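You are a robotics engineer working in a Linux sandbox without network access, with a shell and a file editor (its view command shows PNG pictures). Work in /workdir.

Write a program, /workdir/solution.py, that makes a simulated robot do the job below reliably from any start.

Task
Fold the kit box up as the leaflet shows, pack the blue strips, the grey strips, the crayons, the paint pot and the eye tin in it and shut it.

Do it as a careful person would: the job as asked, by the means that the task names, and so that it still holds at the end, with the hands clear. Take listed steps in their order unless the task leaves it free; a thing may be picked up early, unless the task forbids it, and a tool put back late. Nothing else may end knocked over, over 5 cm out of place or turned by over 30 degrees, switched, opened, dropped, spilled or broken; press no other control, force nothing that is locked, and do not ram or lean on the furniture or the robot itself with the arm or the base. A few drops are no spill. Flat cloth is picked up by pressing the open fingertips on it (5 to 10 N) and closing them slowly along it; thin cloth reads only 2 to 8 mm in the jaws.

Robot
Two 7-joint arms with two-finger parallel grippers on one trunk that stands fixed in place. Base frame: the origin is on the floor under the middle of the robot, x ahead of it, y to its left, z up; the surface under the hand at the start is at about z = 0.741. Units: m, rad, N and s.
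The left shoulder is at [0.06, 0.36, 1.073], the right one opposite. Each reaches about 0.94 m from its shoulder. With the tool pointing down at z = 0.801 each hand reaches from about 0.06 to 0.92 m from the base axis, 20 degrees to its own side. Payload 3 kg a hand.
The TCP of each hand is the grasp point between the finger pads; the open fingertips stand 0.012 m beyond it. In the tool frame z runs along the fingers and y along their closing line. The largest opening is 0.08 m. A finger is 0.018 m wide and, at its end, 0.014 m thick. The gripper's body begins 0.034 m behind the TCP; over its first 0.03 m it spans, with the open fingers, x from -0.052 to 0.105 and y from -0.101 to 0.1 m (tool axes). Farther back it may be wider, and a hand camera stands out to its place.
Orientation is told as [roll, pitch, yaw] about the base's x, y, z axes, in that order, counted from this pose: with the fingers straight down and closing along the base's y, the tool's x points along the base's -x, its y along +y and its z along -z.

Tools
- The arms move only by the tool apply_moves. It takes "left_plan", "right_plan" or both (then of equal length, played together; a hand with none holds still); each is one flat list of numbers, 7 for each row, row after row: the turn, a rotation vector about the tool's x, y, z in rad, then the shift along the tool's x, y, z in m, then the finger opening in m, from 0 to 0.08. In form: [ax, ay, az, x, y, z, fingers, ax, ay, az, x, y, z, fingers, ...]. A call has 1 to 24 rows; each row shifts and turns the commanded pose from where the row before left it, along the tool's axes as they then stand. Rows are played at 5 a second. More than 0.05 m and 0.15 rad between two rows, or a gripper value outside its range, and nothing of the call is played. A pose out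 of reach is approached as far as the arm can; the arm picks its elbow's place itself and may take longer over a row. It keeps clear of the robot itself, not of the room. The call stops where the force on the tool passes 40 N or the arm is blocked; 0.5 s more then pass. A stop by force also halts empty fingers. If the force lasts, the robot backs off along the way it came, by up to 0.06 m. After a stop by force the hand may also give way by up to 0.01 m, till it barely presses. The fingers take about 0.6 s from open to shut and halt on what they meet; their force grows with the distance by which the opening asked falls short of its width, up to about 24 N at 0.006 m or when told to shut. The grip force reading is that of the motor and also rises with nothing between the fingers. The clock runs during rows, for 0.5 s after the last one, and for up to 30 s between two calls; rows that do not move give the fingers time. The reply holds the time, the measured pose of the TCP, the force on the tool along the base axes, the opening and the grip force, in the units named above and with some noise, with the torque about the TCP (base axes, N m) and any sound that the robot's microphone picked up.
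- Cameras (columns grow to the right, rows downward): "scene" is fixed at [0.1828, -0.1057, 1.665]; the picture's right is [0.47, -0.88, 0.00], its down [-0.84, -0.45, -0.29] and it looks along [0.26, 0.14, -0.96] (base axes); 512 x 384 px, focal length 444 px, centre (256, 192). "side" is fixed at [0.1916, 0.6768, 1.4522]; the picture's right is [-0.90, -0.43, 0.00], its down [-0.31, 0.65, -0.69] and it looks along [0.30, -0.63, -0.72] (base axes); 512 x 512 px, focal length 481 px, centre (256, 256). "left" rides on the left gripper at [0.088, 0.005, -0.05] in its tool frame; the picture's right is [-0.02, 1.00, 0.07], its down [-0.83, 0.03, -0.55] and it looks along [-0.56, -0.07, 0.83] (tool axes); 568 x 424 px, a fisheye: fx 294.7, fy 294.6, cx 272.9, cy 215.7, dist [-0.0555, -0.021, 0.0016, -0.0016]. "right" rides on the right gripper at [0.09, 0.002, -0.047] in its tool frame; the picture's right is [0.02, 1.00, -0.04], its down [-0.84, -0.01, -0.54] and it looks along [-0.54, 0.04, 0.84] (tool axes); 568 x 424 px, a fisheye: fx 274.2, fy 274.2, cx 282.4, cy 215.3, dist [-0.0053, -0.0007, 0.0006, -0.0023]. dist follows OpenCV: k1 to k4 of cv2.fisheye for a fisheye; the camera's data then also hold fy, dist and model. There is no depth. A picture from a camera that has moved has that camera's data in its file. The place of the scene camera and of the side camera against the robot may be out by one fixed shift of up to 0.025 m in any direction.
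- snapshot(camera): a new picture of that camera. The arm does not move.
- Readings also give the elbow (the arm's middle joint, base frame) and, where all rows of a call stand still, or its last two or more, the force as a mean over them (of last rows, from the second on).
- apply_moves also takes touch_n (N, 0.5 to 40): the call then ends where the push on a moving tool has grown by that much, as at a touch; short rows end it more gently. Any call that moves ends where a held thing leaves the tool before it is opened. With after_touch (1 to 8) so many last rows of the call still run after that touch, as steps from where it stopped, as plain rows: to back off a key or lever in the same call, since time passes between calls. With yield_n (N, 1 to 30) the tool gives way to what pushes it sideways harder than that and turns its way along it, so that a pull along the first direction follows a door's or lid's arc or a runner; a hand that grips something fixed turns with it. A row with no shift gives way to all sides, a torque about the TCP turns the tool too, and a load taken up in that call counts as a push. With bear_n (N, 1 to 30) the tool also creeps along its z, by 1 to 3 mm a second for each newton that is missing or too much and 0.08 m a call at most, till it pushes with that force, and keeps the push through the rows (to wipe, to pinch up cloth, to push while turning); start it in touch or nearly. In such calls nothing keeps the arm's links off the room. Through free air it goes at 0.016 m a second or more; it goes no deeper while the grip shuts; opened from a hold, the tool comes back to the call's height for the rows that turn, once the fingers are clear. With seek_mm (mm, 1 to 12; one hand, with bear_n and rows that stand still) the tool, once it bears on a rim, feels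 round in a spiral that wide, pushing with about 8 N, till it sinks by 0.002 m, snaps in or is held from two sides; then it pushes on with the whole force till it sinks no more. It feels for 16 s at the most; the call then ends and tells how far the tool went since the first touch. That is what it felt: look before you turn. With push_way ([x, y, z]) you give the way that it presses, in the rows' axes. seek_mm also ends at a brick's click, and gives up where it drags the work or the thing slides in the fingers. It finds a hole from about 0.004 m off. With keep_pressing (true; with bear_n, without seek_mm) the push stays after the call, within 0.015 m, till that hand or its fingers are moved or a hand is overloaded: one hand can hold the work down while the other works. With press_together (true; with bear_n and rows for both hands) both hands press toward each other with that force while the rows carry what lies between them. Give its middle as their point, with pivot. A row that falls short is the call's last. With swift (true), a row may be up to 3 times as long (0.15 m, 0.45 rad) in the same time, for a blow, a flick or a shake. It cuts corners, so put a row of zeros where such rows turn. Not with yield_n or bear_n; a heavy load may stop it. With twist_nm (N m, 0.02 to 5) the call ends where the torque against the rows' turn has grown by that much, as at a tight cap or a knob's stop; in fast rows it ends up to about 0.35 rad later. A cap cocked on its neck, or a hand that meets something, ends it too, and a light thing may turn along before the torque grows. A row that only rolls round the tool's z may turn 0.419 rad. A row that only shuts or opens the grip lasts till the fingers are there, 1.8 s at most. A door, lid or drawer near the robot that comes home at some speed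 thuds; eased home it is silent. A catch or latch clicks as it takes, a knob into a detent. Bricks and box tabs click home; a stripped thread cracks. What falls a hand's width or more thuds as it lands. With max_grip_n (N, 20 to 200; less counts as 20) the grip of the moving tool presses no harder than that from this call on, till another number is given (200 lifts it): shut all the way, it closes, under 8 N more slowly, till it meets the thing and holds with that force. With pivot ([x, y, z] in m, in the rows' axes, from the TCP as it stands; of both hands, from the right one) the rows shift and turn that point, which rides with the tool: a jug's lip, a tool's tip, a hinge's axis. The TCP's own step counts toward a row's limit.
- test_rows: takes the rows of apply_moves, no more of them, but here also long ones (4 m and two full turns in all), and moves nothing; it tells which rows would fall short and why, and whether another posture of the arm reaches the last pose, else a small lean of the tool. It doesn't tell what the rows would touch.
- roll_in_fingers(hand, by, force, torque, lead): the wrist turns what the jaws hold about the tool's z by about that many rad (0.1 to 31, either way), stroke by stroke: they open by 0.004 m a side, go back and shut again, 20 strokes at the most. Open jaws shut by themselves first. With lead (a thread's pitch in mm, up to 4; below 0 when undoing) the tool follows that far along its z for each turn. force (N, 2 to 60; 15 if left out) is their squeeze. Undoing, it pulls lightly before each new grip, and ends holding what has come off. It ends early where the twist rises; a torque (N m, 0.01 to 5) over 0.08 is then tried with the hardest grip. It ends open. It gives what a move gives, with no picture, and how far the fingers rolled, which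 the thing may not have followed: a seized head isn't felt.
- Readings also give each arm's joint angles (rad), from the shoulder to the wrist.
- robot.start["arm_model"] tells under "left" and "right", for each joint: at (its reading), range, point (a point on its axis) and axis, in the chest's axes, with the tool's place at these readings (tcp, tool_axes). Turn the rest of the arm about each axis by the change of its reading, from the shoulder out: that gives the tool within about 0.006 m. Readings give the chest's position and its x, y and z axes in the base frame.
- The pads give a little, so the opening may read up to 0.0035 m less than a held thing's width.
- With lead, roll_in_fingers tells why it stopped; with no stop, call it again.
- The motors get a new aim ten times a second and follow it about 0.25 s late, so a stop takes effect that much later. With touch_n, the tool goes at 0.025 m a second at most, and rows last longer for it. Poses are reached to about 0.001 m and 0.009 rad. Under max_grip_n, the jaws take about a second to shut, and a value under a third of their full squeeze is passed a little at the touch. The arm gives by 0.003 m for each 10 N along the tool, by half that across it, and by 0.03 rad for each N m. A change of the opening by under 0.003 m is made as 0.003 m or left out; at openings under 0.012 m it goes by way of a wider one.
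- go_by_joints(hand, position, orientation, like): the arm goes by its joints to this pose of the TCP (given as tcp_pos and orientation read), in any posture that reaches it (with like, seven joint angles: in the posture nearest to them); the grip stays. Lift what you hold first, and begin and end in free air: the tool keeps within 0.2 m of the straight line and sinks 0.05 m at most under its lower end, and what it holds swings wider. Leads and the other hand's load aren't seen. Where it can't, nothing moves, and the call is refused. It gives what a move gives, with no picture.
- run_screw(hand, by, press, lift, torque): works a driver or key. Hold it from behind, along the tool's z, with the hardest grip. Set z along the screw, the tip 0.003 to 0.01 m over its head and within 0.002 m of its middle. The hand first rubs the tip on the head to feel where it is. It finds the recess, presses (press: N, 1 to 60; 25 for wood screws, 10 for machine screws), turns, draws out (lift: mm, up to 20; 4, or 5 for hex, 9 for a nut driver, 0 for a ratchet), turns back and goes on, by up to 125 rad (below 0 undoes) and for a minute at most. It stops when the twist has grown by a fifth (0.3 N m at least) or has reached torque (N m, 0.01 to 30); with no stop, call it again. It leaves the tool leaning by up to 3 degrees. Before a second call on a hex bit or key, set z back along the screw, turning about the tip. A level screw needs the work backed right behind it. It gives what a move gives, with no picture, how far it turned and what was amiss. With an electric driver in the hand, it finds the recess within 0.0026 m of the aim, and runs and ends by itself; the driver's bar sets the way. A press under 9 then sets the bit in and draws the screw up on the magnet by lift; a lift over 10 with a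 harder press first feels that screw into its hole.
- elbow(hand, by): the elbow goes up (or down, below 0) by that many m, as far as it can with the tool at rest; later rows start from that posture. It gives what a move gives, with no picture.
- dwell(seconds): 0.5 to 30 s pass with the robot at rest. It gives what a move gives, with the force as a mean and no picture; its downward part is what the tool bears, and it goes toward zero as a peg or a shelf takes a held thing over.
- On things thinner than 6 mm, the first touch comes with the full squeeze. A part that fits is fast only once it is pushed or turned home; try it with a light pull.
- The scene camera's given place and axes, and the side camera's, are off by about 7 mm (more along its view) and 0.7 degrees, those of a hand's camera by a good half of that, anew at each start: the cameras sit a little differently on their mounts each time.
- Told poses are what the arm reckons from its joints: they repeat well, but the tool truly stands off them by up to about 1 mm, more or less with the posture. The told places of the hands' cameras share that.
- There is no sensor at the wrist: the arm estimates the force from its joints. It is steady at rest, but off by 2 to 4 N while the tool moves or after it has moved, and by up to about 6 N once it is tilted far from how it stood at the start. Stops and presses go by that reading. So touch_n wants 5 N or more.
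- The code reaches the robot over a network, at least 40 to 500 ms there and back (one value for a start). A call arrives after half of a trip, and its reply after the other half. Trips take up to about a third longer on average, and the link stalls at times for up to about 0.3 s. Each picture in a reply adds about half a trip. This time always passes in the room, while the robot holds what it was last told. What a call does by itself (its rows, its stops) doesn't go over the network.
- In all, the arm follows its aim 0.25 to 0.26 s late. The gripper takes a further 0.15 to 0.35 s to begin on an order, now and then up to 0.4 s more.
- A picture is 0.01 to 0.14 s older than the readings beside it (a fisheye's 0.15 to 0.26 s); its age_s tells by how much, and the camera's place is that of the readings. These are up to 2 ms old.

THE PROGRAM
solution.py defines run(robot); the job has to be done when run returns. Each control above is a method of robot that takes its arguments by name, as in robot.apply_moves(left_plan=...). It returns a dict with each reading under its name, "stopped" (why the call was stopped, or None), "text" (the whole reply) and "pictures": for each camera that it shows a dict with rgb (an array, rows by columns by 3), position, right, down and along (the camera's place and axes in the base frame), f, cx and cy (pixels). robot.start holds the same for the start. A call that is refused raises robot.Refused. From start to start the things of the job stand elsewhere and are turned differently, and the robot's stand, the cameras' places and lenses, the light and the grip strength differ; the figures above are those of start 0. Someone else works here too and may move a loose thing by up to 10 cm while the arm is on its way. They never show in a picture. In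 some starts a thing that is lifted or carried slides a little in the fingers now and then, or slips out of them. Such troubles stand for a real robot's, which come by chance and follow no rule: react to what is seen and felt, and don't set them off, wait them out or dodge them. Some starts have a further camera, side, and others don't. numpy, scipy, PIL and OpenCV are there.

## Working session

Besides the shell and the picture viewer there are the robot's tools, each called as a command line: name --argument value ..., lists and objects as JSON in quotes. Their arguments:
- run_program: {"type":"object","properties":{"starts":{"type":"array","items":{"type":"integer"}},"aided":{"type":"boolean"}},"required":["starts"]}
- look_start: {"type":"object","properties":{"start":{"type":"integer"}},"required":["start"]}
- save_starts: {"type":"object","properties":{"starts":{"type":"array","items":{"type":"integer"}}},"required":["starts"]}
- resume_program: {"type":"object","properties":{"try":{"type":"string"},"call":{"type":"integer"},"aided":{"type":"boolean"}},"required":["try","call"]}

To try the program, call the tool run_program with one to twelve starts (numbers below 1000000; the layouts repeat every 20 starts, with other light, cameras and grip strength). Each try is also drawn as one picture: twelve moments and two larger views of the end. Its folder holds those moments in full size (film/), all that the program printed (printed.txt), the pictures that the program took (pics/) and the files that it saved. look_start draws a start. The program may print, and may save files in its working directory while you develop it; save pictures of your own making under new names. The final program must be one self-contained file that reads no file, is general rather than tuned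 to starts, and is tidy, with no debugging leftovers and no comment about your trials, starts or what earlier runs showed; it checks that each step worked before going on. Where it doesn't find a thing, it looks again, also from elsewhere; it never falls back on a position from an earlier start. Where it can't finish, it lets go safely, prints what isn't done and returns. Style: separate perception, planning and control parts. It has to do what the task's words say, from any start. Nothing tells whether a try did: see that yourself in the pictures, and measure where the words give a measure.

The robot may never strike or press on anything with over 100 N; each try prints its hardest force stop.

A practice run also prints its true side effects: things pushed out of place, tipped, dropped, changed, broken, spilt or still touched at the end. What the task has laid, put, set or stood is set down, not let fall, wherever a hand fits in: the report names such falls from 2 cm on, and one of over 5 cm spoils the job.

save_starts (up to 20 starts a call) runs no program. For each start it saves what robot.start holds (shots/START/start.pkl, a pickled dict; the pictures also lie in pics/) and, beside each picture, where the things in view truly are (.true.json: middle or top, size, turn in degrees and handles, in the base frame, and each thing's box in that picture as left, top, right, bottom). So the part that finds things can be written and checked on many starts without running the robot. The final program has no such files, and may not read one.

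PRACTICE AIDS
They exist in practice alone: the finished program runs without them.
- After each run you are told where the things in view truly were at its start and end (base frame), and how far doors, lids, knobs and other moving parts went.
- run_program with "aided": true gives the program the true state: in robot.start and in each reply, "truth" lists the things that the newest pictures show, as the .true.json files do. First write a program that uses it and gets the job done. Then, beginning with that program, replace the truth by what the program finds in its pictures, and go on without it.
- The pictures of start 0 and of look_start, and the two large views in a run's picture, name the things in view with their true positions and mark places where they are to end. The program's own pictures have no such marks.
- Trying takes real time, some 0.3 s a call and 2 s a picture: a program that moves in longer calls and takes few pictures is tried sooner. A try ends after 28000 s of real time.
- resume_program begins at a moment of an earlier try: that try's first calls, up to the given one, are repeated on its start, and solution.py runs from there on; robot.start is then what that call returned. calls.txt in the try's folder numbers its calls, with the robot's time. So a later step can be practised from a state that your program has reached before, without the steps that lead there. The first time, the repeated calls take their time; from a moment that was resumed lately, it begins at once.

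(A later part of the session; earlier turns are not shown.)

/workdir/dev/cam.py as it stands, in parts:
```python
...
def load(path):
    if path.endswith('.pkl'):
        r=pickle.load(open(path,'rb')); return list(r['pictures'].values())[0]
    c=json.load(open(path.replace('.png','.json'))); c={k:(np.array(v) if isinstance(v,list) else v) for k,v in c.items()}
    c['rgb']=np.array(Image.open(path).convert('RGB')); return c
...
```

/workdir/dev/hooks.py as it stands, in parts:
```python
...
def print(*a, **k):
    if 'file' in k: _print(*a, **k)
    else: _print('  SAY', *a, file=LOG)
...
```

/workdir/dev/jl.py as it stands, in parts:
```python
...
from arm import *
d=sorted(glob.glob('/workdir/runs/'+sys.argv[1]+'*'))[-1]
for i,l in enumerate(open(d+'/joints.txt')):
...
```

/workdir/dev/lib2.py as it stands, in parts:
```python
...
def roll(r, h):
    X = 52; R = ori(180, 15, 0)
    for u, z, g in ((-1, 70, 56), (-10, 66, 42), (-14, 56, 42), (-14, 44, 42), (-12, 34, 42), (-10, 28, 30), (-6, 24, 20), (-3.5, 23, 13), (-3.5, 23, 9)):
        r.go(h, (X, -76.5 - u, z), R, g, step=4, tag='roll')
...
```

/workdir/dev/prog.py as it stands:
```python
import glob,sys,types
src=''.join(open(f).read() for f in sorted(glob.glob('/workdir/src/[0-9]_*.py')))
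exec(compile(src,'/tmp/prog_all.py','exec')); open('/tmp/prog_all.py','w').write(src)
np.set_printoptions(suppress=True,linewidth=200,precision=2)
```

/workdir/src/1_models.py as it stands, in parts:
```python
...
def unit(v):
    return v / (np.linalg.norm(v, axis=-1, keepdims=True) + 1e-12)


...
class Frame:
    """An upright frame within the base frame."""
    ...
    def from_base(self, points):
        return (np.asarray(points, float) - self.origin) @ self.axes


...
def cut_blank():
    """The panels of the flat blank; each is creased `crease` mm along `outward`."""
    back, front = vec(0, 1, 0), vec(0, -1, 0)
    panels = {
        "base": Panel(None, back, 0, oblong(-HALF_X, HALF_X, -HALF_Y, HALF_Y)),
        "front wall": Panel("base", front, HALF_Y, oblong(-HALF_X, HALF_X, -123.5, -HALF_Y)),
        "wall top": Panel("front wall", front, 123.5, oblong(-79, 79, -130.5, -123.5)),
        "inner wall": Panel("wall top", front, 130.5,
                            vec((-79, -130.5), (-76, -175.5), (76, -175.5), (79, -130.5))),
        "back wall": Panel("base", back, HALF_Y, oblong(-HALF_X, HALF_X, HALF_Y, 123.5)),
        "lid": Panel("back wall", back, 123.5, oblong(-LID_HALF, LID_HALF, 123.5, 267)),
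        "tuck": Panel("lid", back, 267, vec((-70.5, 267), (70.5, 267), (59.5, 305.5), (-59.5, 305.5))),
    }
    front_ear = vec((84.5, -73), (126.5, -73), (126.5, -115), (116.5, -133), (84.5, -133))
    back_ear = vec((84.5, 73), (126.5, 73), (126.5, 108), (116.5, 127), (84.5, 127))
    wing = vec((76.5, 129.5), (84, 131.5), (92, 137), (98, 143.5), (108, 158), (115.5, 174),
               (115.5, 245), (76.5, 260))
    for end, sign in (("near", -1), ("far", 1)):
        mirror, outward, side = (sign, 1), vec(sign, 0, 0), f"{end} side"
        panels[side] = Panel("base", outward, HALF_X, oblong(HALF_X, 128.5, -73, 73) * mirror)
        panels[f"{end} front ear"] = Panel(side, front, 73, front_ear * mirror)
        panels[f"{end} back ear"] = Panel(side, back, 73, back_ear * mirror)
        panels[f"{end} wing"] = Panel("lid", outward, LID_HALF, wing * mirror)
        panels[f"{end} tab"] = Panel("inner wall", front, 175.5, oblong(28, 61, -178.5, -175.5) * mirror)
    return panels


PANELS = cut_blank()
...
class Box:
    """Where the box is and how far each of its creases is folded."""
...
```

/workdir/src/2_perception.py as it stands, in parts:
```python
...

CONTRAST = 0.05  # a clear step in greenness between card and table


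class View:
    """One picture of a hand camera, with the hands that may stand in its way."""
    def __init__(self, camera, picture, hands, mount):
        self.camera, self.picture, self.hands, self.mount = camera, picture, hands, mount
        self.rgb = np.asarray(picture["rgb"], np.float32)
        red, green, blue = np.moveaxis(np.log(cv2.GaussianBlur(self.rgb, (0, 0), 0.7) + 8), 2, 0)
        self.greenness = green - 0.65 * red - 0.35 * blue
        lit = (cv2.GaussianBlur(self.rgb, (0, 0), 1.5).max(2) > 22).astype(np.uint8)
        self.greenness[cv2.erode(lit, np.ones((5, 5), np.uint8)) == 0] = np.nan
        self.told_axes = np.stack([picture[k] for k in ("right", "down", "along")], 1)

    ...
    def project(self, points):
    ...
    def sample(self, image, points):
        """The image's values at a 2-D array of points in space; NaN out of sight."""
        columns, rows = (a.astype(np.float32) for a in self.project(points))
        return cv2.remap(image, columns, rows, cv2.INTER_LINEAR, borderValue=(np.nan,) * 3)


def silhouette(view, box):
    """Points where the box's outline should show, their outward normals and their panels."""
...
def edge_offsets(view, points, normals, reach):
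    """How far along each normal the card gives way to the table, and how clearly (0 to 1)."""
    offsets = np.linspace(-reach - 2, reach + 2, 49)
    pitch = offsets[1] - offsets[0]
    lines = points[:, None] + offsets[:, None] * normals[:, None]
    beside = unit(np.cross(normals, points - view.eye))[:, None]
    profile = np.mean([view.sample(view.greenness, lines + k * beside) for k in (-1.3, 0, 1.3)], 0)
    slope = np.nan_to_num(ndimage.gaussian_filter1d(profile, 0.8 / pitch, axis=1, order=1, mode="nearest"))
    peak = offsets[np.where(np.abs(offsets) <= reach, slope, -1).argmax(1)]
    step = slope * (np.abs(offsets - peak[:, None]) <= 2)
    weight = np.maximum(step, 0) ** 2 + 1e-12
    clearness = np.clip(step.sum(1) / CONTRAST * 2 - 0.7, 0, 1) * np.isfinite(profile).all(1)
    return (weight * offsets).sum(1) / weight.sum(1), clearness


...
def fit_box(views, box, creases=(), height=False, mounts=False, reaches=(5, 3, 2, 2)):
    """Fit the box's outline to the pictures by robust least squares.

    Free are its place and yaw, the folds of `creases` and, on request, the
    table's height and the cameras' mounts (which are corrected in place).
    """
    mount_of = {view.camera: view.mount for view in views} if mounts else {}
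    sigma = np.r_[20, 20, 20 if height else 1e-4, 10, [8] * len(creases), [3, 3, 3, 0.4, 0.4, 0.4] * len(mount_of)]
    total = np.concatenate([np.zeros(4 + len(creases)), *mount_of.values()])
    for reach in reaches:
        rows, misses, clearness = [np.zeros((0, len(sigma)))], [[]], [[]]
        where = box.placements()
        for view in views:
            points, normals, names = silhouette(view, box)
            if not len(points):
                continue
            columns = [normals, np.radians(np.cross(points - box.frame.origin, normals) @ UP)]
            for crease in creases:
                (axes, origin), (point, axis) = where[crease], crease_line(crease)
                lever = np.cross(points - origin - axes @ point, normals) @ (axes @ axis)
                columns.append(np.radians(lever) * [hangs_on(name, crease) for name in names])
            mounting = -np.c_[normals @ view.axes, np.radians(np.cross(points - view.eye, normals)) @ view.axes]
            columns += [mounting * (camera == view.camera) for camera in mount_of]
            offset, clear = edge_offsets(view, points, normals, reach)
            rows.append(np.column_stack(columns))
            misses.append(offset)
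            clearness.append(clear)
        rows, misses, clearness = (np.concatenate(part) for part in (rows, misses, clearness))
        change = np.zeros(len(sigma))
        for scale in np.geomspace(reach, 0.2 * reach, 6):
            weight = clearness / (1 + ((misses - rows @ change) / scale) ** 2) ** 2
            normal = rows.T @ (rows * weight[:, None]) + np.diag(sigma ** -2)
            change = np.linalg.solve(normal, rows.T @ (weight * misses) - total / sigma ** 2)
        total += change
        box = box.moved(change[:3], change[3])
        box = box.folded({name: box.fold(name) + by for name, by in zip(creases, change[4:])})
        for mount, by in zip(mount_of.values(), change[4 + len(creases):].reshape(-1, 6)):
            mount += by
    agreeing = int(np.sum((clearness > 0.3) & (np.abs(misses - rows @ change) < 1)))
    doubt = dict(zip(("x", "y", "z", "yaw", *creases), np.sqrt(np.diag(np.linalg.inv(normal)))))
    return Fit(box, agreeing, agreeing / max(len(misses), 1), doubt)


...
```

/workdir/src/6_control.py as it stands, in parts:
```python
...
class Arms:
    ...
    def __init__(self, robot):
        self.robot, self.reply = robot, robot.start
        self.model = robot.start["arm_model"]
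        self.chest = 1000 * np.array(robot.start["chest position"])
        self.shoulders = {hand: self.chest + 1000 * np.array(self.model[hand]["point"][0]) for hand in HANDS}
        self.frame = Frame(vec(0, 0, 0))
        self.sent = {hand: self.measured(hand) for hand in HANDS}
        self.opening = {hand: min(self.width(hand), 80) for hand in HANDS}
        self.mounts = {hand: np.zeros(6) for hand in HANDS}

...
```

run_program --starts '[3,8,11,16]' --aided true

```text
start 3: the program ran to its end; ended at 119 s after 50 calls; force stops 0; side effects: none; picture: runs/046_start3/film.png
truly, at the start (base frame, m): kit box middle [0.448, 0.242, 0.751], turned 37.0 degrees; blue strips middle [0.544, -0.056, 0.766], turned 117.0 degrees; kit box inside top [0.447, 0.243, 0.752], turned 37.0 degrees; grey strips middle [0.585, -0.016, 0.766], turned 112.0 degrees; crayons middle [0.421, -0.088, 0.766], turned 119.0 degrees; paint pot middle [0.469, -0.025, 0.774], turned 151.0 degrees; eye tin middle [0.508, -0.127, 0.769], turned 130.0 degrees; packing board middle [0.514, -0.073, 0.753], turned -69.0 degrees; kit box right side middle [0.533, 0.304, 0.751], turned to -0.0 degrees (shut 90.0, open 0.0); kit box right front ear middle [0.593, 0.222, 0.751], turned to -0.0 degrees (shut 90.0, open 0.0); kit box front wall middle [0.508, 0.161, 0.751], turned to -0.0 degrees (shut 90.0, open 0.0); kit box right back ear middle [0.473, 0.384, 0.751], turned to 0.0 degrees (shut 90.0, open 0.0); kit box back wall middle [0.388, 0.322, 0.751], turned to -0.0 degrees (shut 90.0, open 0.0); kit box wall top middle [0.524, 0.139, 0.751], turned to -0.0 degrees (shut 90.0, open 0.0); box leaflet middle [0.765, 0.255, 0.882], turned -92.0 degrees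; kit box inner wall middle [0.54, 0.118, 0.751], turned to 0.0 degrees (shut 90.0, open 0.0)
truly, at the end (base frame, m): kit box middle [0.439, 0.276, 0.751], turned -3.0 degrees; blue strips middle [0.544, -0.056, 0.766], turned 117.0 degrees; kit box inside top [0.439, 0.278, 0.752], turned -3.0 degrees; grey strips middle [0.585, -0.016, 0.766], turned 112.0 degrees; crayons middle [0.421, -0.088, 0.766], turned 119.0 degrees; paint pot middle [0.469, -0.025, 0.774], turned 151.0 degrees; eye tin middle [0.508, -0.127, 0.769], turned 130.0 degrees; kit box lid middle [0.45, 0.471, 0.751], turned to 0.0 degrees (shut 90.0, open 0.0); kit box front wall middle [0.433, 0.176, 0.751], turned to -0.0 degrees (shut 90.0, open 0.0); kit box wall top middle [0.431, 0.15, 0.751], turned to 0.1 degrees (shut 90.0, open 0.0); kit box left lid wing middle [0.355, 0.48, 0.751], turned to 0.0 degrees (shut 90.0, open 0.0); kit box left front ear middle [0.328, 0.18, 0.751], turned to 0.0 degrees (shut 90.0, open 0.0); kit box inner wall middle [0.43, 0.123, 0.751], turned to -0.0 degrees (shut 90.0, open 0.0); kit box lid flap middle [0.455, 0.562, 0.751], turned to 0.0 degrees (shut 90.0, open 0.0); kit box left side middle [0.334, 0.282, 0.751], turned to 0.0 degrees (shut 90.0, open 0.0); kit box back wall middle [0.444, 0.377, 0.751], turned to -0.0 degrees (shut 90.0, open 0.0)
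truly, parts that move: kit box right side turns from 90 (shut) to 0 (open) degrees: -0 at the start, -0 to -0 on the way, -0 at the end; kit box right front ear turns from 90 (shut) to 0 (open) degrees: -0 at the start, -0 to -0 on the way, 0 at the end; kit box front wall turns from 90 (shut) to 0 (open) degrees: -0 at the start, -0 to -0 on the way, -0 at the end; kit box right back ear turns from 90 (shut) to 0 (open) degrees: 0 at the start, 0 to 0 on the way, 0 at the end; kit box back wall turns from 90 (shut) to 0 (open) degrees: -0 at the start, -0 to -0 on the way, -0 at the end; kit box wall top turns from 90 (shut) to 0 (open) degrees: -0 at the start, -0 to 0.1 on the way, 0.1 at the end; kit box inner wall turns from 90 (shut) to 0 (open) degrees: 0 at the start, 0 to 0 on the way, -0 at the end; kit box left side turns from 90 (shut) to 0 (open) degrees: 0 at the start, 0 to 0 on the way, 0 at the end

start 8: the program ran to its end; ended at 83 s after 34 calls; force stops 0; side effects: none; picture: runs/046_start8/film.png
truly, at the start (base frame, m): kit box middle [0.477, 0.191, 0.742], turned 21.0 degrees; blue strips middle [0.613, -0.076, 0.757], turned 99.0 degrees; kit box inside top [0.476, 0.192, 0.744], turned 21.0 degrees; grey strips middle [0.556, -0.108, 0.757], turned 95.0 degrees; crayons middle [0.431, -0.088, 0.757], turned 98.0 degrees; paint pot middle [0.478, -0.015, 0.766], turned -66.0 degrees; eye tin middle [0.502, -0.148, 0.76], turned 137.0 degrees; box leaflet middle [0.79, 0.209, 0.873], turned -98.0 degrees; kit box right side middle [0.575, 0.229, 0.742], turned to 0.0 degrees (shut 90.0, open 0.0); kit box right front ear middle [0.612, 0.134, 0.742], turned to -0.0 degrees (shut 90.0, open 0.0); kit box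 right back ear middle [0.538, 0.322, 0.742], turned to 0.0 degrees (shut 90.0, open 0.0); kit box front wall middle [0.514, 0.097, 0.742], turned to -0.0 degrees (shut 90.0, open 0.0); kit box wall top middle [0.523, 0.072, 0.742], turned to -0.0 degrees (shut 90.0, open 0.0); kit box back wall middle [0.44, 0.284, 0.742], turned to -0.0 degrees (shut 90.0, open 0.0); kit box inner wall middle [0.533, 0.048, 0.742], turned to 0.0 degrees (shut 90.0, open 0.0); kit box right lid wing middle [0.493, 0.41, 0.742], turned to 0.0 degrees (shut 90.0, open 0.0)
truly, at the end (base frame, m): kit box middle [0.459, 0.226, 0.742], turned 2.0 degrees; blue strips middle [0.613, -0.076, 0.757], turned 99.0 degrees; kit box inside top [0.459, 0.227, 0.744], turned 2.0 degrees; grey strips middle [0.556, -0.108, 0.757], turned 95.0 degrees; crayons middle [0.431, -0.088, 0.757], turned 98.0 degrees; paint pot middle [0.478, -0.015, 0.766], turned -66.0 degrees; eye tin middle [0.502, -0.148, 0.76], turned 137.0 degrees; kit box lid middle [0.454, 0.421, 0.742], turned to 0.0 degrees (shut 90.0, open 0.0); kit box front wall middle [0.462, 0.125, 0.742], turned to 0.0 degrees (shut 90.0, open 0.0); kit box left front ear middle [0.357, 0.12, 0.742], turned to 0.0 degrees (shut 90.0, open 0.0); kit box wall top middle [0.463, 0.099, 0.742], turned to 0.0 degrees (shut 90.0, open 0.0); kit box lid flap middle [0.451, 0.511, 0.742], turned to 0.0 degrees (shut 90.0, open 0.0); kit box inner wall middle [0.464, 0.072, 0.742], turned to -0.0 degrees (shut 90.0, open 0.0); kit box right lid wing middle [0.549, 0.426, 0.742], turned to 0.0 degrees (shut 90.0, open 0.0); kit box left side middle [0.354, 0.223, 0.742], turned to 0.0 degrees (shut 90.0, open 0.0); kit box left lid wing middle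 [0.359, 0.421, 0.742], turned to 0.0 degrees (shut 90.0, open 0.0)
truly, parts that move: kit box right side turns from 90 (shut) to 0 (open) degrees: 0 at the start, 0 to 0 on the way, 0 at the end; kit box right front ear turns from 90 (shut) to 0 (open) degrees: -0 at the start, -0 to -0 on the way, 0 at the end; kit box right back ear turns from 90 (shut) to 0 (open) degrees: 0 at the start, 0 to 0 on the way, 0 at the end; kit box front wall turns from 90 (shut) to 0 (open) degrees: -0 at the start, -0 to -0 on the way, 0 at the end; kit box wall top turns from 90 (shut) to 0 (open) degrees: -0 at the start, -0 to -0 on the way, 0 at the end; kit box back wall turns from 90 (shut) to 0 (open) degrees: -0 at the start, -0 to -0 on the way, -0 at the end; kit box inner wall turns from 90 (shut) to 0 (open) degrees: 0 at the start, 0 to 0 on the way, -0 at the end; kit box right lid wing turns from 90 (shut) to 0 (open) degrees: 0 at the start, 0 to 0 on the way, 0 at the end

start 11: the program ran to its end; ended at 107 s after 42 calls; force stops 0; side effects: none; picture: runs/046_start11/film.png
truly, at the start (base frame, m): kit box middle [0.522, 0.119, 0.748], turned -11.0 degrees; blue strips middle [0.477, -0.178, 0.763], turned 111.0 degrees; kit box inside top [0.523, 0.12, 0.749], turned -11.0 degrees; grey strips middle [0.546, -0.16, 0.763], turned 87.0 degrees; crayons middle [0.347, -0.171, 0.763], turned 78.0 degrees; paint pot middle [0.415, -0.11, 0.773], turned 67.0 degrees; eye tin middle [0.415, -0.187, 0.766], turned 105.0 degrees; box leaflet middle [0.775, 0.121, 0.879], turned -102.0 degrees; kit box right back ear middle [0.644, 0.197, 0.748], turned to 0.0 degrees (shut 90.0, open 0.0); kit box right side middle [0.626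, 0.099, 0.748], turned to 0.0 degrees (shut 90.0, open 0.0); kit box back wall middle [0.541, 0.217, 0.748], turned to -0.0 degrees (shut 90.0, open 0.0); kit box right lid wing middle [0.652, 0.296, 0.748], turned to 0.0 degrees (shut 90.0, open 0.0); kit box lid middle [0.558, 0.311, 0.748], turned to 0.0 degrees (shut 90.0, open 0.0); kit box right front ear middle [0.607, -0.001, 0.748], turned to -0.0 degrees (shut 90.0, open 0.0); kit box front wall middle [0.504, 0.02, 0.748], turned to -0.0 degrees (shut 90.0, open 0.0); kit box left back ear middle [0.437, 0.236, 0.748], turned to 0.0 degrees (shut 90.0, open 0.0)
truly, at the end (base frame, m): kit box middle [0.449, 0.136, 0.748], turned 0.0 degrees; blue strips middle [0.477, -0.178, 0.763], turned 111.0 degrees; kit box inside top [0.449, 0.138, 0.75], turned 0.0 degrees; grey strips middle [0.546, -0.16, 0.763], turned 87.0 degrees; crayons middle [0.347, -0.171, 0.763], turned 78.0 degrees; paint pot middle [0.415, -0.11, 0.773], turned 67.0 degrees; eye tin middle [0.415, -0.187, 0.766], turned 105.0 degrees; kit box front wall middle [0.449, 0.036, 0.748], turned to -0.0 degrees (shut 90.0, open 0.0); kit box left lid wing middle [0.354, 0.334, 0.748], turned to 0.0 degrees (shut 90.0, open 0.0); kit box lid middle [0.449, 0.331, 0.748], turned to 0.0 degrees (shut 90.0, open 0.0); kit box wall top middle [0.449, 0.009, 0.748], turned to 0.0 degrees (shut 90.0, open 0.0); kit box left front ear middle [0.344, 0.034, 0.748], turned to 0.0 degrees (shut 90.0, open 0.0); kit box inner wall middle [0.449, -0.018, 0.748], turned to -0.0 degrees (shut 90.0, open 0.0); kit box lid flap middle [0.449, 0.422, 0.748], turned to 0.0 degrees (shut 90.0, open 0.0); kit box left side middle [0.343, 0.136, 0.748],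 turned to 0.0 degrees (shut 90.0, open 0.0); kit box back wall middle [0.449, 0.236, 0.748], turned to -0.0 degrees (shut 90.0, open 0.0)
truly, parts that move: kit box right back ear turns from 90 (shut) to 0 (open) degrees: 0 at the start, 0 to 0 on the way, 0 at the end; kit box right side turns from 90 (shut) to 0 (open) degrees: 0 at the start, 0 to 0 on the way, 0 at the end; kit box back wall turns from 90 (shut) to 0 (open) degrees: -0 at the start, -0 to -0 on the way, -0 at the end; kit box right lid wing turns from 90 (shut) to 0 (open) degrees: 0 at the start, 0 to 0 on the way, 0 at the end; kit box lid turns from 90 (shut) to 0 (open) degrees: 0 at the start, 0 to 0 on the way, 0 at the end; kit box right front ear turns from 90 (shut) to 0 (open) degrees: -0 at the start, -0 to -0 on the way, 0 at the end; kit box front wall turns from 90 (shut) to 0 (open) degrees: -0 at the start, -0 to -0 on the way, -0 at the end; kit box left back ear turns from 90 (shut) to 0 (open) degrees: 0 at the start, 0 to 0 on the way, -0 at the end

start 16: the program ran to its end; ended at 111 s after 43 calls; force stops 0; side effects: none; picture: runs/046_start16/film.png
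truly, at the start (base frame, m): kit box middle [0.501, 0.221, 0.736], turned 27.0 degrees; blue strips middle [0.534, -0.116, 0.751], turned 106.0 degrees; kit box inside top [0.5, 0.222, 0.738], turned 27.0 degrees; grey strips middle [0.484, -0.13, 0.751], turned -84.0 degrees; crayons middle [0.355, -0.136, 0.752], turned 90.0 degrees; paint pot middle [0.418, -0.068, 0.759], turned 173.0 degrees; eye tin middle [0.412, -0.158, 0.752], turned -180.0 degrees; box leaflet middle [0.778, 0.164, 0.867], turned -91.0 degrees; kit box right front ear middle [0.64, 0.176, 0.736], turned to -0.0 degrees (shut 90.0, open 0.0); kit box front wall middle [0.546, 0.131, 0.736], turned to -0.0 degrees (shut 90.0, open 0.0); kit box wall top middle [0.558, 0.107, 0.736], turned to -0.0 degrees (shut 90.0, open 0.0); packing board middle [0.446, -0.131, 0.738], turned -87.0 degrees; kit box right side middle [0.595, 0.268, 0.736], turned to 0.0 degrees (shut 90.0, open 0.0); kit box inner wall middle [0.569, 0.083, 0.736], turned to 0.0 degrees (shut 90.0, open 0.0); kit box left front ear middle [0.453, 0.082, 0.736], turned to -0.0 degrees (shut 90.0, open 0.0); kit box right back ear middle [0.55, 0.357, 0.736], turned to 0.0 degrees (shut 90.0, open 0.0)
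truly, at the end (base frame, m): kit box middle [0.455, 0.209, 0.736], turned 1.0 degrees; blue strips middle [0.534, -0.116, 0.751], turned 106.0 degrees; kit box inside top [0.455, 0.211, 0.738], turned 1.0 degrees; grey strips middle [0.484, -0.13, 0.751], turned -84.0 degrees; crayons middle [0.355, -0.136, 0.752], turned 90.0 degrees; paint pot middle [0.418, -0.068, 0.759], turned 173.0 degrees; eye tin middle [0.412, -0.158, 0.752], turned -180.0 degrees; kit box lid middle [0.453, 0.405, 0.736], turned to 0.0 degrees (shut 90.0, open 0.0); kit box front wall middle [0.456, 0.109, 0.736], turned to -0.0 degrees (shut 90.0, open 0.0); kit box wall top middle [0.456, 0.082, 0.736], turned to 0.0 degrees (shut 90.0, open 0.0); kit box left front ear middle [0.351, 0.106, 0.736], turned to 0.0 degrees (shut 90.0, open 0.0); kit box left lid wing middle [0.358, 0.407, 0.736], turned to 0.0 degrees (shut 90.0, open 0.0); kit box inner wall middle [0.457, 0.056, 0.736], turned to -0.0 degrees (shut 90.0, open 0.0); kit box lid flap middle [0.453, 0.495, 0.736], turned to 0.0 degrees (shut 90.0, open 0.0); kit box left side middle [0.35, 0.208, 0.736], turned to 0.0 degrees (shut 90.0, open 0.0); kit box back wall middle [0.454, 0.31, 0.736], turned to -0.0 degrees (shut 90.0, open 0.0)
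truly, parts that move: kit box right front ear turns from 90 (shut) to 0 (open) degrees: -0 at the start, -0 to -0 on the way, 0 at the end; kit box front wall turns from 90 (shut) to 0 (open) degrees: -0 at the start, -0 to -0 on the way, -0 at the end; kit box wall top turns from 90 (shut) to 0 (open) degrees: -0 at the start, -0 to -0 on the way, 0 at the end; kit box right side turns from 90 (shut) to 0 (open) degrees: 0 at the start, 0 to 0 on the way, 0 at the end; kit box inner wall turns from 90 (shut) to 0 (open) degrees: 0 at the start, 0 to 0 on the way, -0 at the end; kit box left front ear turns from 90 (shut) to 0 (open) degrees: -0 at the start, -0 to -0 on the way, 0 at the end; kit box right back ear turns from 90 (shut) to 0 (open) degrees: 0 at the start, 0 to 0 on the way, 0 at the end; kit box left side turns from 90 (shut) to 0 (open) degrees: 0 at the start, 0 to 0 on the way, 0 at the end
```

```bash
cd /workdir; ./lg -4 'FIT|GOAL|STOP|REFUSED|FAIL|Error'
```

```text
046_start11
  FIT#5 [519.8 115.8 759.1] y-10.5 n557 0.83 err[  1.6   3.5 -12.6] -0.5  [ 2.5 -0.6  2.5  0.3 -0.2  0.2] [-2.4  0.6 -1.8  0.1 -0.2 -0.3]
  FIT#26 [523.2 118.3 746.8] y-10.6 n1873 0.80 err[-0.4  0.7 -0.3] -0.4  [ 4.  -4.2 15.1 -0.1 -0.1  0.1] [-1.5  0.3  8.1  0.2 -0.2 -0.3]
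  FIT#26 [522.4 118.6 746.8] y-10.3 n290 0.78 err[ 0.5  0.5 -0.3] -0.7 
  FIT#26 [521.4 117.6 746.8] y-10.4 n198 0.60 err[ 1.3  1.6 -0.3] -0.6 
  FIT#26 [523.4 118.3 746.8] y-10.5 n256 0.90 err[-0.6  0.7 -0.3] -0.5 
  FIT#26 [523.4 117.9 746.8] y-10.6 n277 0.92 err[-0.6  1.  -0.3] -0.4 
  FIT#26 [523.4 118.8 746.8] y-10.6 n186 0.83 err[-0.4  0.1 -0.3] -0.4 
  FIT#26 [523.4 117.9 746.8] y-10.5 n215 0.95 err[-0.5  1.  -0.3] -0.5 
  FIT#26 [523.1 118.5 746.8] y-10.6 n300 0.95 err[-0.2  0.5 -0.3] -0.4 
  FIT#26 [523.1 118.3 746.8] y-10.6 n246 0.90 err[-0.2  0.7 -0.3] -0.4 
  GOAL [450.  135.  746.8] 0 edge 268 0.1
  FIT#34 [477.  128.  746.8] y-4.7 n536 0.91 err[-0.  -0.  -0.3] -0.3 
  FIT#42 [448.9 136.  746.8] y0.1 n569 0.92 err[ 0.1 -0.  -0.3] -0.1 
046_start16
  FIT#5 [498.1 217.4 736.8] y26.9 n650 0.92 err[ 4.2  1.9 -2.3] 0.1  [ 2.5  1.7 -2.5 -0.2 -0.3 -0.2] [-2.6 -1.4  2.5 -0.   0.2  0.1]
  FIT#26 [500.9 221.3 735.3] y26.3 n1984 0.89 err[-0.1 -0.3 -0.8] 0.7  [ 6.6  2.5 -0.8 -0.5 -0.4  0.2] [ 0.4 -2.6  4.7  0.   0.3  0.6]
  FIT#26 [500.9 221.1 735.3] y26.5 n326 0.86 err[ 0.  -0.1 -0.8] 0.5 
  FIT#26 [500.7 220.9 735.3] y26.3 n303 0.88 err[ 0.4 -0.  -0.8] 0.7 
  FIT#26 [501.1 221.5 735.3] y26.4 n215 0.94 err[-0.3 -0.4 -0.8] 0.6 
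  FIT#26 [501.5 221.1 735.3] y26.2 n261 0.98 err[-0.5  0.1 -0.8] 0.8 
  FIT#26 [500.6 222.2 735.3] y26.3 n183 0.85 err[-0.2 -1.3 -0.8] 0.7 
  FIT#26 [501.3 220.6 735.3] y26.4 n267 0.95 err[-0.1  0.5 -0.8] 0.6 
  FIT#26 [500.9 221.5 735.3] y26.4 n232 0.92 err[-0.1 -0.5 -0.8] 0.6 
  FIT#26 [501.  221.2 735.3] y26.2 n257 0.97 err[-0.1 -0.2 -0.8] 0.8 
  GOAL [455.  210.  735.3] 0 edge 267 0.02
  FIT#34 [467.7 211.8 735.3] y6.6 n500 0.92 err[ 0.2 -0.9 -0.8] 0.4 
  FIT#43 [455.3 209.9 735.3] y0.5 n586 0.90 err[-0.3 -0.9 -0.8] 0.5 
046_start3
  FIT#5 [448.9 242.4 745.9] y36.3 n582 0.80 err[-1.   0.2  3.6] 0.7  [-1.1 -0.4  1.1  0.  -0.1 -0.2] [ 1.3  0.  -1.   0.2 -0.1  0.1]
  FIT#24 [448.8 240.9 750.2] y36.3 n1728 0.79 err[-0.   1.4 -0.7] 0.7  [-2.5  1.1 -4.1  0.1 -0.2 -0.4] [-1.1  2.5 -5.   0.4  0.   0.1]
  FIT#24 [448.5 240.1 750.2] y36.4 n287 0.76 err[ 0.7  1.8 -0.7] 0.6 
  FIT#24 [448.8 241.  750.2] y36.2 n261 0.74 err[-0.   1.3 -0.7] 0.8 
  FIT#24 [449.1 241.9 750.2] y36.5 n230 0.94 err[-0.8  0.8 -0.7] 0.5 
  FIT#24 [448.9 240.8 750.2] y36.3 n245 0.96 err[-0.   1.5 -0.7] 0.7 
  FIT#24 [448.5 241.2 750.2] y36.3 n131 0.63 err[ 0.1  0.9 -0.7] 0.7 
  FIT#24 [448.9 240.8 750.2] y36.3 n249 0.88 err[-0.   1.5 -0.7] 0.7 
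  FIT#24 [448.9 240.9 750.2] y36.4 n211 0.80 err[-0.   1.4 -0.7] 0.6 
  FIT#24 [448.9 240.9 750.2] y36.4 n208 0.96 err[-0.   1.4 -0.7] 0.6 
  GOAL [440.  275.  750.2] -4 edge 284 -0.11
  FIT#33 [441.8 258.6 750.2] y18.4 n477 0.95 err[-0.6  0.6 -0.7] 0.6 
  FIT#41 [438.2 273.1 750.2] y1.8 n556 0.93 err[-1.2  0.9 -0.7] 0.2 
  FIT#50 [439.2 276.1 750.2] y-3.3 n608 0.89 err[-0.2 -0.1 -0.7] 0.3 
046_start8
  FIT#5 [475.1 188.3 744.4] y21.3 n489 0.70 err[ 2.8  1.9 -3.9] -0.3  [-0.1 -0.9 -1.3  0.1 -0.5  0.1] [ 0.1  1.1  1.3  0.  -0.4 -0.2]
  FIT#26 [476.9 190.5 740.9] y21.3 n1495 0.72 err[ 0.3  0.4 -0.4] -0.3  [-0.6 -2.6  2.3 -0.2 -0.2  0. ] [ 0.1  2.6  2.2  0.1 -0.4 -0.2]
  FIT#26 [476.7 190.4 740.9] y21.4 n288 0.76 err[ 0.5  0.4 -0.4] -0.4 
  FIT#26 [476.2 188.9 740.9] y21.4 n159 0.49 err[ 1.5  1.7 -0.4] -0.4 
  FIT#26 [477.4 190.6 740.9] y21.4 n143 0.72 err[-0.2  0.5 -0.4] -0.4 
  FIT#26 [477.  190.5 740.9] y21.3 n245 0.89 err[ 0.2  0.5 -0.4] -0.3 
  FIT#26 [476.6 190.5 740.9] y21.2 n153 0.75 err[ 0.6  0.3 -0.4] -0.2 
  FIT#26 [477.4 189.9 740.9] y21.5 n113 0.73 err[ 0.   1.2 -0.4] -0.5 
  FIT#26 [477.  190.4 740.9] y21.3 n207 0.76 err[ 0.2  0.6 -0.4] -0.3 
  FIT#26 [476.8 190.8 740.9] y21.3 n229 0.90 err[ 0.2  0.1 -0.4] -0.3 
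  GOAL [460.  230.  740.9] 0 edge 294 -0.02
  FIT#34 [459.2 225.8 740.9] y1.5 n462 0.76 err[-0.2  0.2 -0.4] 0.5 
```

```bash
cd /workdir/dev; cat >> prog.py <<'E'
import pickle
def load_look(path,mounts=None):
    d=pickle.load(open(path,'rb'))
    d['V']=[View(c,dict(p,rgb=cv2.imdecode(p['rgb'],1)),h,m if mounts is None else mounts[c]) for c,p,h,m in d['views']]
    for k in ('box','true'):
        if d[k]: d[k]=Box(Frame(d[k][0],d[k][1]),d[k][2])
    return d
def rundir(r): return sorted(glob.glob('/workdir/runs/'+r+('' if 'start' in r else '*')))[-1]
def looks(r): return sorted(glob.glob(rundir(r)+'/look*.pkl'))
def draw(v,box,reach=3,gain=0,scale=1):
    im=cv2.resize(np.ascontiguousarray(v.rgb[...,::-1]).astype(np.uint8),None,fx=scale,fy=scale,interpolation=cv2.INTER_CUBIC); P,N,_=silhouette(v,box)
    if len(P):
        o,c=edge_offsets(v,P,N,reach); a=(np.stack(v.project(P),1)+.5)*scale; b=(np.stack(v.project(P+N*o[:,None]*gain),1)+.5)*scale
        for p,q,oo,cc in zip(a,b,o,c):
            col=(255,0,0) if cc<.3 else (0,255,0) if abs(oo)<1 else (0,0,255)
            cv2.circle(im,tuple(p.astype(int).tolist()),1,col,-1)
            if gain and cc>.3: cv2.line(im,tuple(p.astype(int).tolist()),tuple(q.astype(int).tolist()),col)
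    return im
def mont(ims,k=3,path='/tmp/a.png'):
    h=max(i.shape[0] for i in ims); w=max(i.shape[1] for i in ims); ims=[cv2.copyMakeBorder(i,0,h-i.shape[0],0,w-i.shape[1],0) for i in ims]
    k=min(k,len(ims)); ims+=[ims[0]*0]*(-len(ims)%k); cv2.imwrite(path,np.vstack([np.hstack(ims[i:i+k]) for i in range(0,len(ims),k)]))
E
python3 - <<'E'
from prog import *
ims=[]
for r in ('046_start11','046_start8'):
    L=looks(r); last=load_look(L[4]); M={v.camera:v.mount for v in last['V']}
    V=sum([load_look(f,M)['V'] for f in L[:4]],[]); b=load_look(L[3])['box']
    f=fit_box(V,b,reaches=(8,5,3,2))
    ims+=[draw(v,f.box,3,10) for v in (V[0],V[1],V[4])]
mont(ims)
E
```

```text
(no output)
```

View /tmp/a.png

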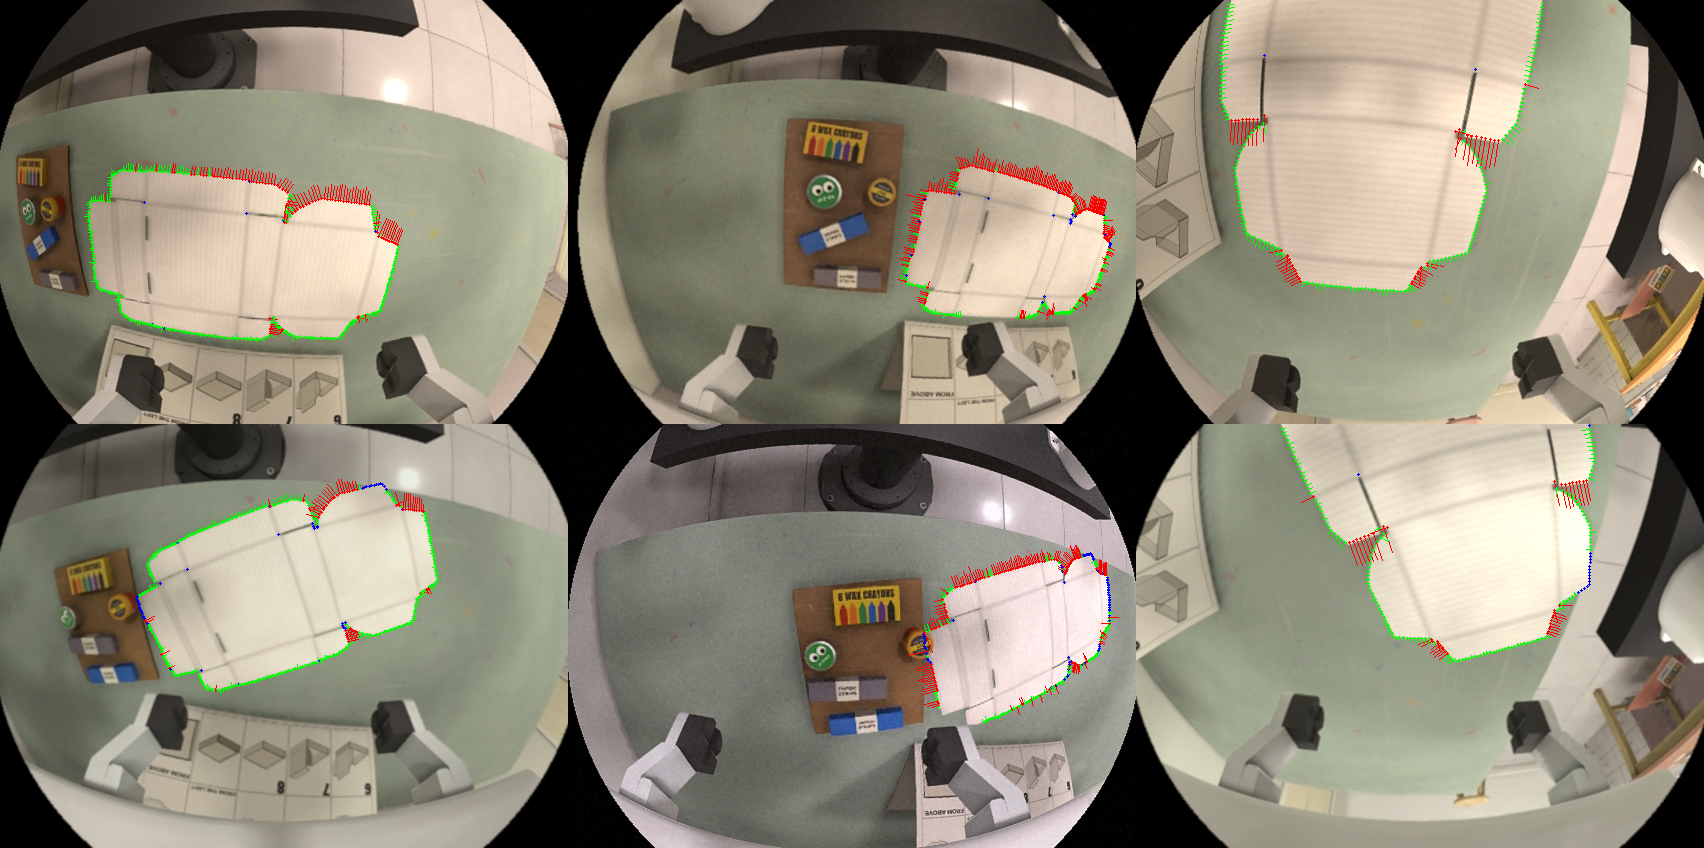

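```bash
cd /workdir/src; python3 - <<'E'
s=open('2_perception.py').read()
s=s.replace("""        self.greenness = green - 0.65 * red - 0.35 * blue
""","""        self.brightness, self.greenness = green, green - 0.65 * red - 0.35 * blue
""")
s=s.replace('''    """How far along each normal the card gives way to the table, and how clearly (0 to 1)."""''','''    """How far along each normal the card gives way to the table, how clearly (0 to 1), and the glare there.

    Blur lets the brighter side of an edge look larger, in proportion to that glare.
    """''')
s=s.replace("""    return (weight * offsets).sum(1) / weight.sum(1), clearness
""","""    inside, outside = view.sample(view.brightness, points + (peak + [[-3], [3]])[..., None] * normals)
    glare = np.nan_to_num(inside - outside) * np.linalg.norm(points - view.eye, axis=1) / view.picture["f"]
    return (weight * offsets).sum(1) / weight.sum(1) - (1 + view.mount[6]) * glare, clearness, glare
""")
s=s.replace("""            mounting = -np.c_[normals @ view.axes, np.radians(np.cross(points - view.eye, normals)) @ view.axes]
            columns += [mounting * (camera == view.camera) for camera in mount_of]
            offset, clear = edge_offsets(view, points, normals, reach)
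""","""            offset, clear, glare = edge_offsets(view, points, normals, reach)
            mounting = np.c_[-normals @ view.axes, np.radians(np.cross(normals, points - view.eye)) @ view.axes, glare]
            columns += [mounting * (camera == view.camera) for camera in mount_of]
""")
s=s.replace("[3, 3, 3, 0.4, 0.4, 0.4] * len(mount_of)","MOUNT_DOUBT * len(mount_of)").replace("reshape(-1, 6)","reshape(-1, len(MOUNT_DOUBT))")
s=s.replace("between card and table\n","between card and table\nMOUNT_DOUBT = [4, 4, 8, 0.4, 0.4, 0.4, 0.4]  # of a camera's shift, turn and blur\n",1)
open('2_perception.py','w').write(s)
s=open('6_control.py').read()
s=s.replace("np.zeros(6)","np.zeros(len(MOUNT_DOUBT))")
open('6_control.py','w').write(s)
s=open('1_models.py').read()
s=s.replace("(126.5, 108), (116.5, 127), (84.5, 127)","(126.5, 110.5), (116.5, 129.5), (84.5, 129.5)").replace("(-70.5, 267), (70.5, 267), (59.5, 305.5), (-59.5, 305.5)","(-72, 267), (72, 267), (61.5, 305.5), (-61.5, 305.5)")
open('1_models.py','w').write(s)
E
cd ../dev; sed -i 's/o,c=edge_offsets/o,c,_=edge_offsets/' prog.py; cat > t2.py <<'E'
from prog import *
rec=[]
for r in ('046_start11','046_start8','046_start3','046_start16'):
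    L=looks(r); last=load_look(L[4]); M={v.camera:np.r_[v.mount,0] for v in last['V']}
    V=sum([load_look(f,M)['V'] for f in L[:4]],[]); b=load_look(L[3])['box']
    f=fit_box(V,b,mounts=True,reaches=(8,5,3,2,2)); print(r,f.share,M,[round(fit_box([v],f.box).share,2) for v in V])
    for v in V[2:]:
        P,N,nm=silhouette(v,f.box); o,c,_=edge_offsets(v,P,N,3); Q=f.box.frame.from_base(P)
        for q,n,oo,cc,k in zip(Q,N,o,c,nm):
            if cc>.8 and np.hypot(*n[:2])>.6:
                O=PANELS[k].outline; d=[abs(np.cross(np.r_[unit(b-a),0],np.r_[q[:2]-a,0])[2]) for a,b in zip(O,np.roll(O,-1,0))]; i=int(np.argmin(d)); a,b=O[i],O[(i+1)%len(O)]
                rec.append((k.replace('near ','').replace('far ',''),i,(q[:2]-a)@(b-a)/((b-a)@(b-a)),oo/np.hypot(*n[:2])))
for key in sorted({r[:2] for r in rec}):
    u,o=np.array([r[2:] for r in rec if r[:2]==key]).T
    if len(u)>15:
        O=PANELS[key[0] if key[0] in PANELS else 'far '+key[0]].outline
        print(key,O[key[1]],O[(key[1]+1)%len(O)],len(u),np.array([np.median(o[(u>=a)&(u<=a+.25)]) if ((u>=a)&(u<=a+.25)).any() else np.nan for a in (0,.25,.5,.75)]))
E
python3 t2.py
```

```text
Traceback (most recent call last):
  File "/workdir/dev/t2.py", line 6, in <module>
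    f=fit_box(V,b,mounts=True,reaches=(8,5,3,2,2)); print(r,f.share,M,[round(fit_box([v],f.box).share,2) for v in V])
  File "/tmp/prog_all.py", line 319, in fit_box
    points, normals, names = silhouette(view, box)
                             ~~~~~~~~~~^^^^^^^^^^^
  File "/tmp/prog_all.py", line 259, in silhouette
    free = np.isfinite(view.sample(view.greenness, np.stack([points - 4 * normals, points + 4 * normals]))).all(0)
                       ~~~~~~~~~~~^^^^^^^^^^^^^^^^^^^^^^^^^^^^^^^^^^^^^^^^^^^^^^^^^^^^^^^^^^^^^^^^^^^^^^^^
  File "/tmp/prog_all.py", line 243, in sample
    columns, rows = (a.astype(np.float32) for a in self.project(points))
                                                   ~~~~~~~~~~~~^^^^^^^^
  File "/tmp/prog_all.py", line 231, in project
    x, y, z = np.moveaxis((points - self.eye) @ self.axes, -1, 0)
                                                ^^^^^^^^^
  File "/tmp/prog_all.py", line 227, in axes
    return self.told_axes @ Rotation.from_rotvec(np.radians(self.mount[3:])).as_matrix()
                            ~~~~~~~~~~~~~~~~~~~~^^^^^^^^^^^^^^^^^^^^^^^^^^^^
  File "scipy/spatial/transform/_rotation.pyx", line 1280, in scipy.spatial.transform._rotation.Rotation.from_rotvec
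ValueError: Expected `rot_vec` to have shape (3,) or (N, 3), got (4,)
```

```bash
cd /workdir/dev; sed -i 's/self.mount\[3:\]/self.mount[3:6]/' ../src/2_perception.py; python3 t2.py
```

```text
046_start11 0.883528900478053 {'left': array([ 4.23, -4.22, 14.06, -0.12, -0.15,  0.14,  0.21]), 'right': array([-1.61,  0.24,  6.67,  0.11, -0.19, -0.29,  0.57])} [0.9, 0.86, 0.92, 0.91, 0.89, 0.96, 0.91, 0.91]
046_start8 0.7900633219678519 {'left': array([-0.31, -2.1 ,  1.08, -0.13, -0.27,  0.01, -0.  ]), 'right': array([-0.14,  2.76,  0.73,  0.12, -0.4 , -0.23,  0.28])} [0.82, 0.65, 0.82, 0.92, 0.87, 0.73, 0.75, 0.9]
046_start3 0.8008260670032125 {'left': array([-2.15,  1.51, -4.82,  0.12, -0.26, -0.33,  0.12]), 'right': array([-1.21,  2.35, -5.06,  0.33,  0.04,  0.08, -0.92])} [0.78, 0.77, 0.93, 0.89, 0.72, 0.89, 0.74, 0.94]
046_start16 0.90236148955495 {'left': array([ 6.77,  2.79, -1.15, -0.48, -0.4 ,  0.21, -0.18]), 'right': array([ 0.02, -2.63,  4.23,  0.01,  0.31,  0.57,  0.08])} [0.89, 0.9, 0.93, 0.93, 0.86, 0.96, 0.87, 0.98]
('back ear', 1) [126.5  73. ] [126.5 110.5] 259 [ 0.05 -0.09 -0.17 -0.27]
('back ear', 2) [126.5 110.5] [116.5 129.5] 113 [-1.15 -1.   -0.83 -1.04]
('back ear', 3) [116.5 129.5] [ 84.5 129.5] 147 [-1.52 -1.53 -1.52 -1.1 ]
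('front ear', 1) [126.5 -73. ] [ 126.5 -115. ] 227 [ 0.17  0.01  0.1  -0.06]
('front ear', 2) [ 126.5 -115. ] [ 116.5 -133. ] 104 [-0.62 -0.39 -0.13  0.06]
('front ear', 3) [ 116.5 -133. ] [  84.5 -133. ] 179 [-0.15 -0.06 -0.01 -0.06]
('inner wall', 0) [ -79.  -130.5] [ -76.  -175.5] 149 [-0.48 -0.45 -0.45 -0.42]
('inner wall', 1) [ -76.  -175.5] [  76.  -175.5] 233 [0.13 0.07 0.09 0.1 ]
('inner wall', 2) [  76.  -175.5] [  79.  -130.5] 156 [-0.07 -0.02 -0.11 -0.28]
('lid', 1) [ 76.5 123.5] [ 76.5 267. ] 37 [1.33  nan  nan 0.98]
('lid', 2) [ 76.5 267. ] [-76.5 267. ] 17 [0.8   nan  nan 0.45]
('lid', 3) [-76.5 267. ] [-76.5 123.5] 24 [1.04  nan  nan 1.25]
('side', 1) [128.5 -73. ] [128.5  73. ] 845 [-0.19 -0.14 -0.16 -0.18]
('tab', 0) [  28.  -178.5] [  61.  -178.5] 182 [-0.05 -0.02  0.01 -0.02]
('tab', 1) [  61.  -178.5] [  61.  -175.5] 19 [  nan -0.04 -0.06   nan]
('tab', 3) [  28.  -175.5] [  28.  -178.5] 19 [  nan -0.61 -0.61   nan]
('tuck', 1) [ 72. 267.] [ 61.5 305.5] 150 [-0.01 -0.2  -0.45 -0.89]
('tuck', 2) [ 61.5 305.5] [-61.5 305.5] 304 [ 0.05  0.    0.02 -0.02]
('tuck', 3) [-61.5 305.5] [-72. 267.] 92 [-0.9  -0.54 -0.24 -0.02]
('wing', 2) [ 92. 137.] [ 98.  143.5] 47 [-0.1   0.05 -0.16 -0.53]
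('wing', 3) [ 98.  143.5] [108. 158.] 135 [ 0.09  0.19  0.05 -0.05]
('wing', 4) [108. 158.] [115.5 174. ] 129 [-0.04  0.19  0.26  0.29]
('wing', 5) [115.5 174. ] [115.5 245. ] 449 [0.21 0.12 0.21 0.17]
('wing', 6) [115.5 245. ] [ 76.5 260. ] 182 [0.37 0.43 0.54 0.71]
```

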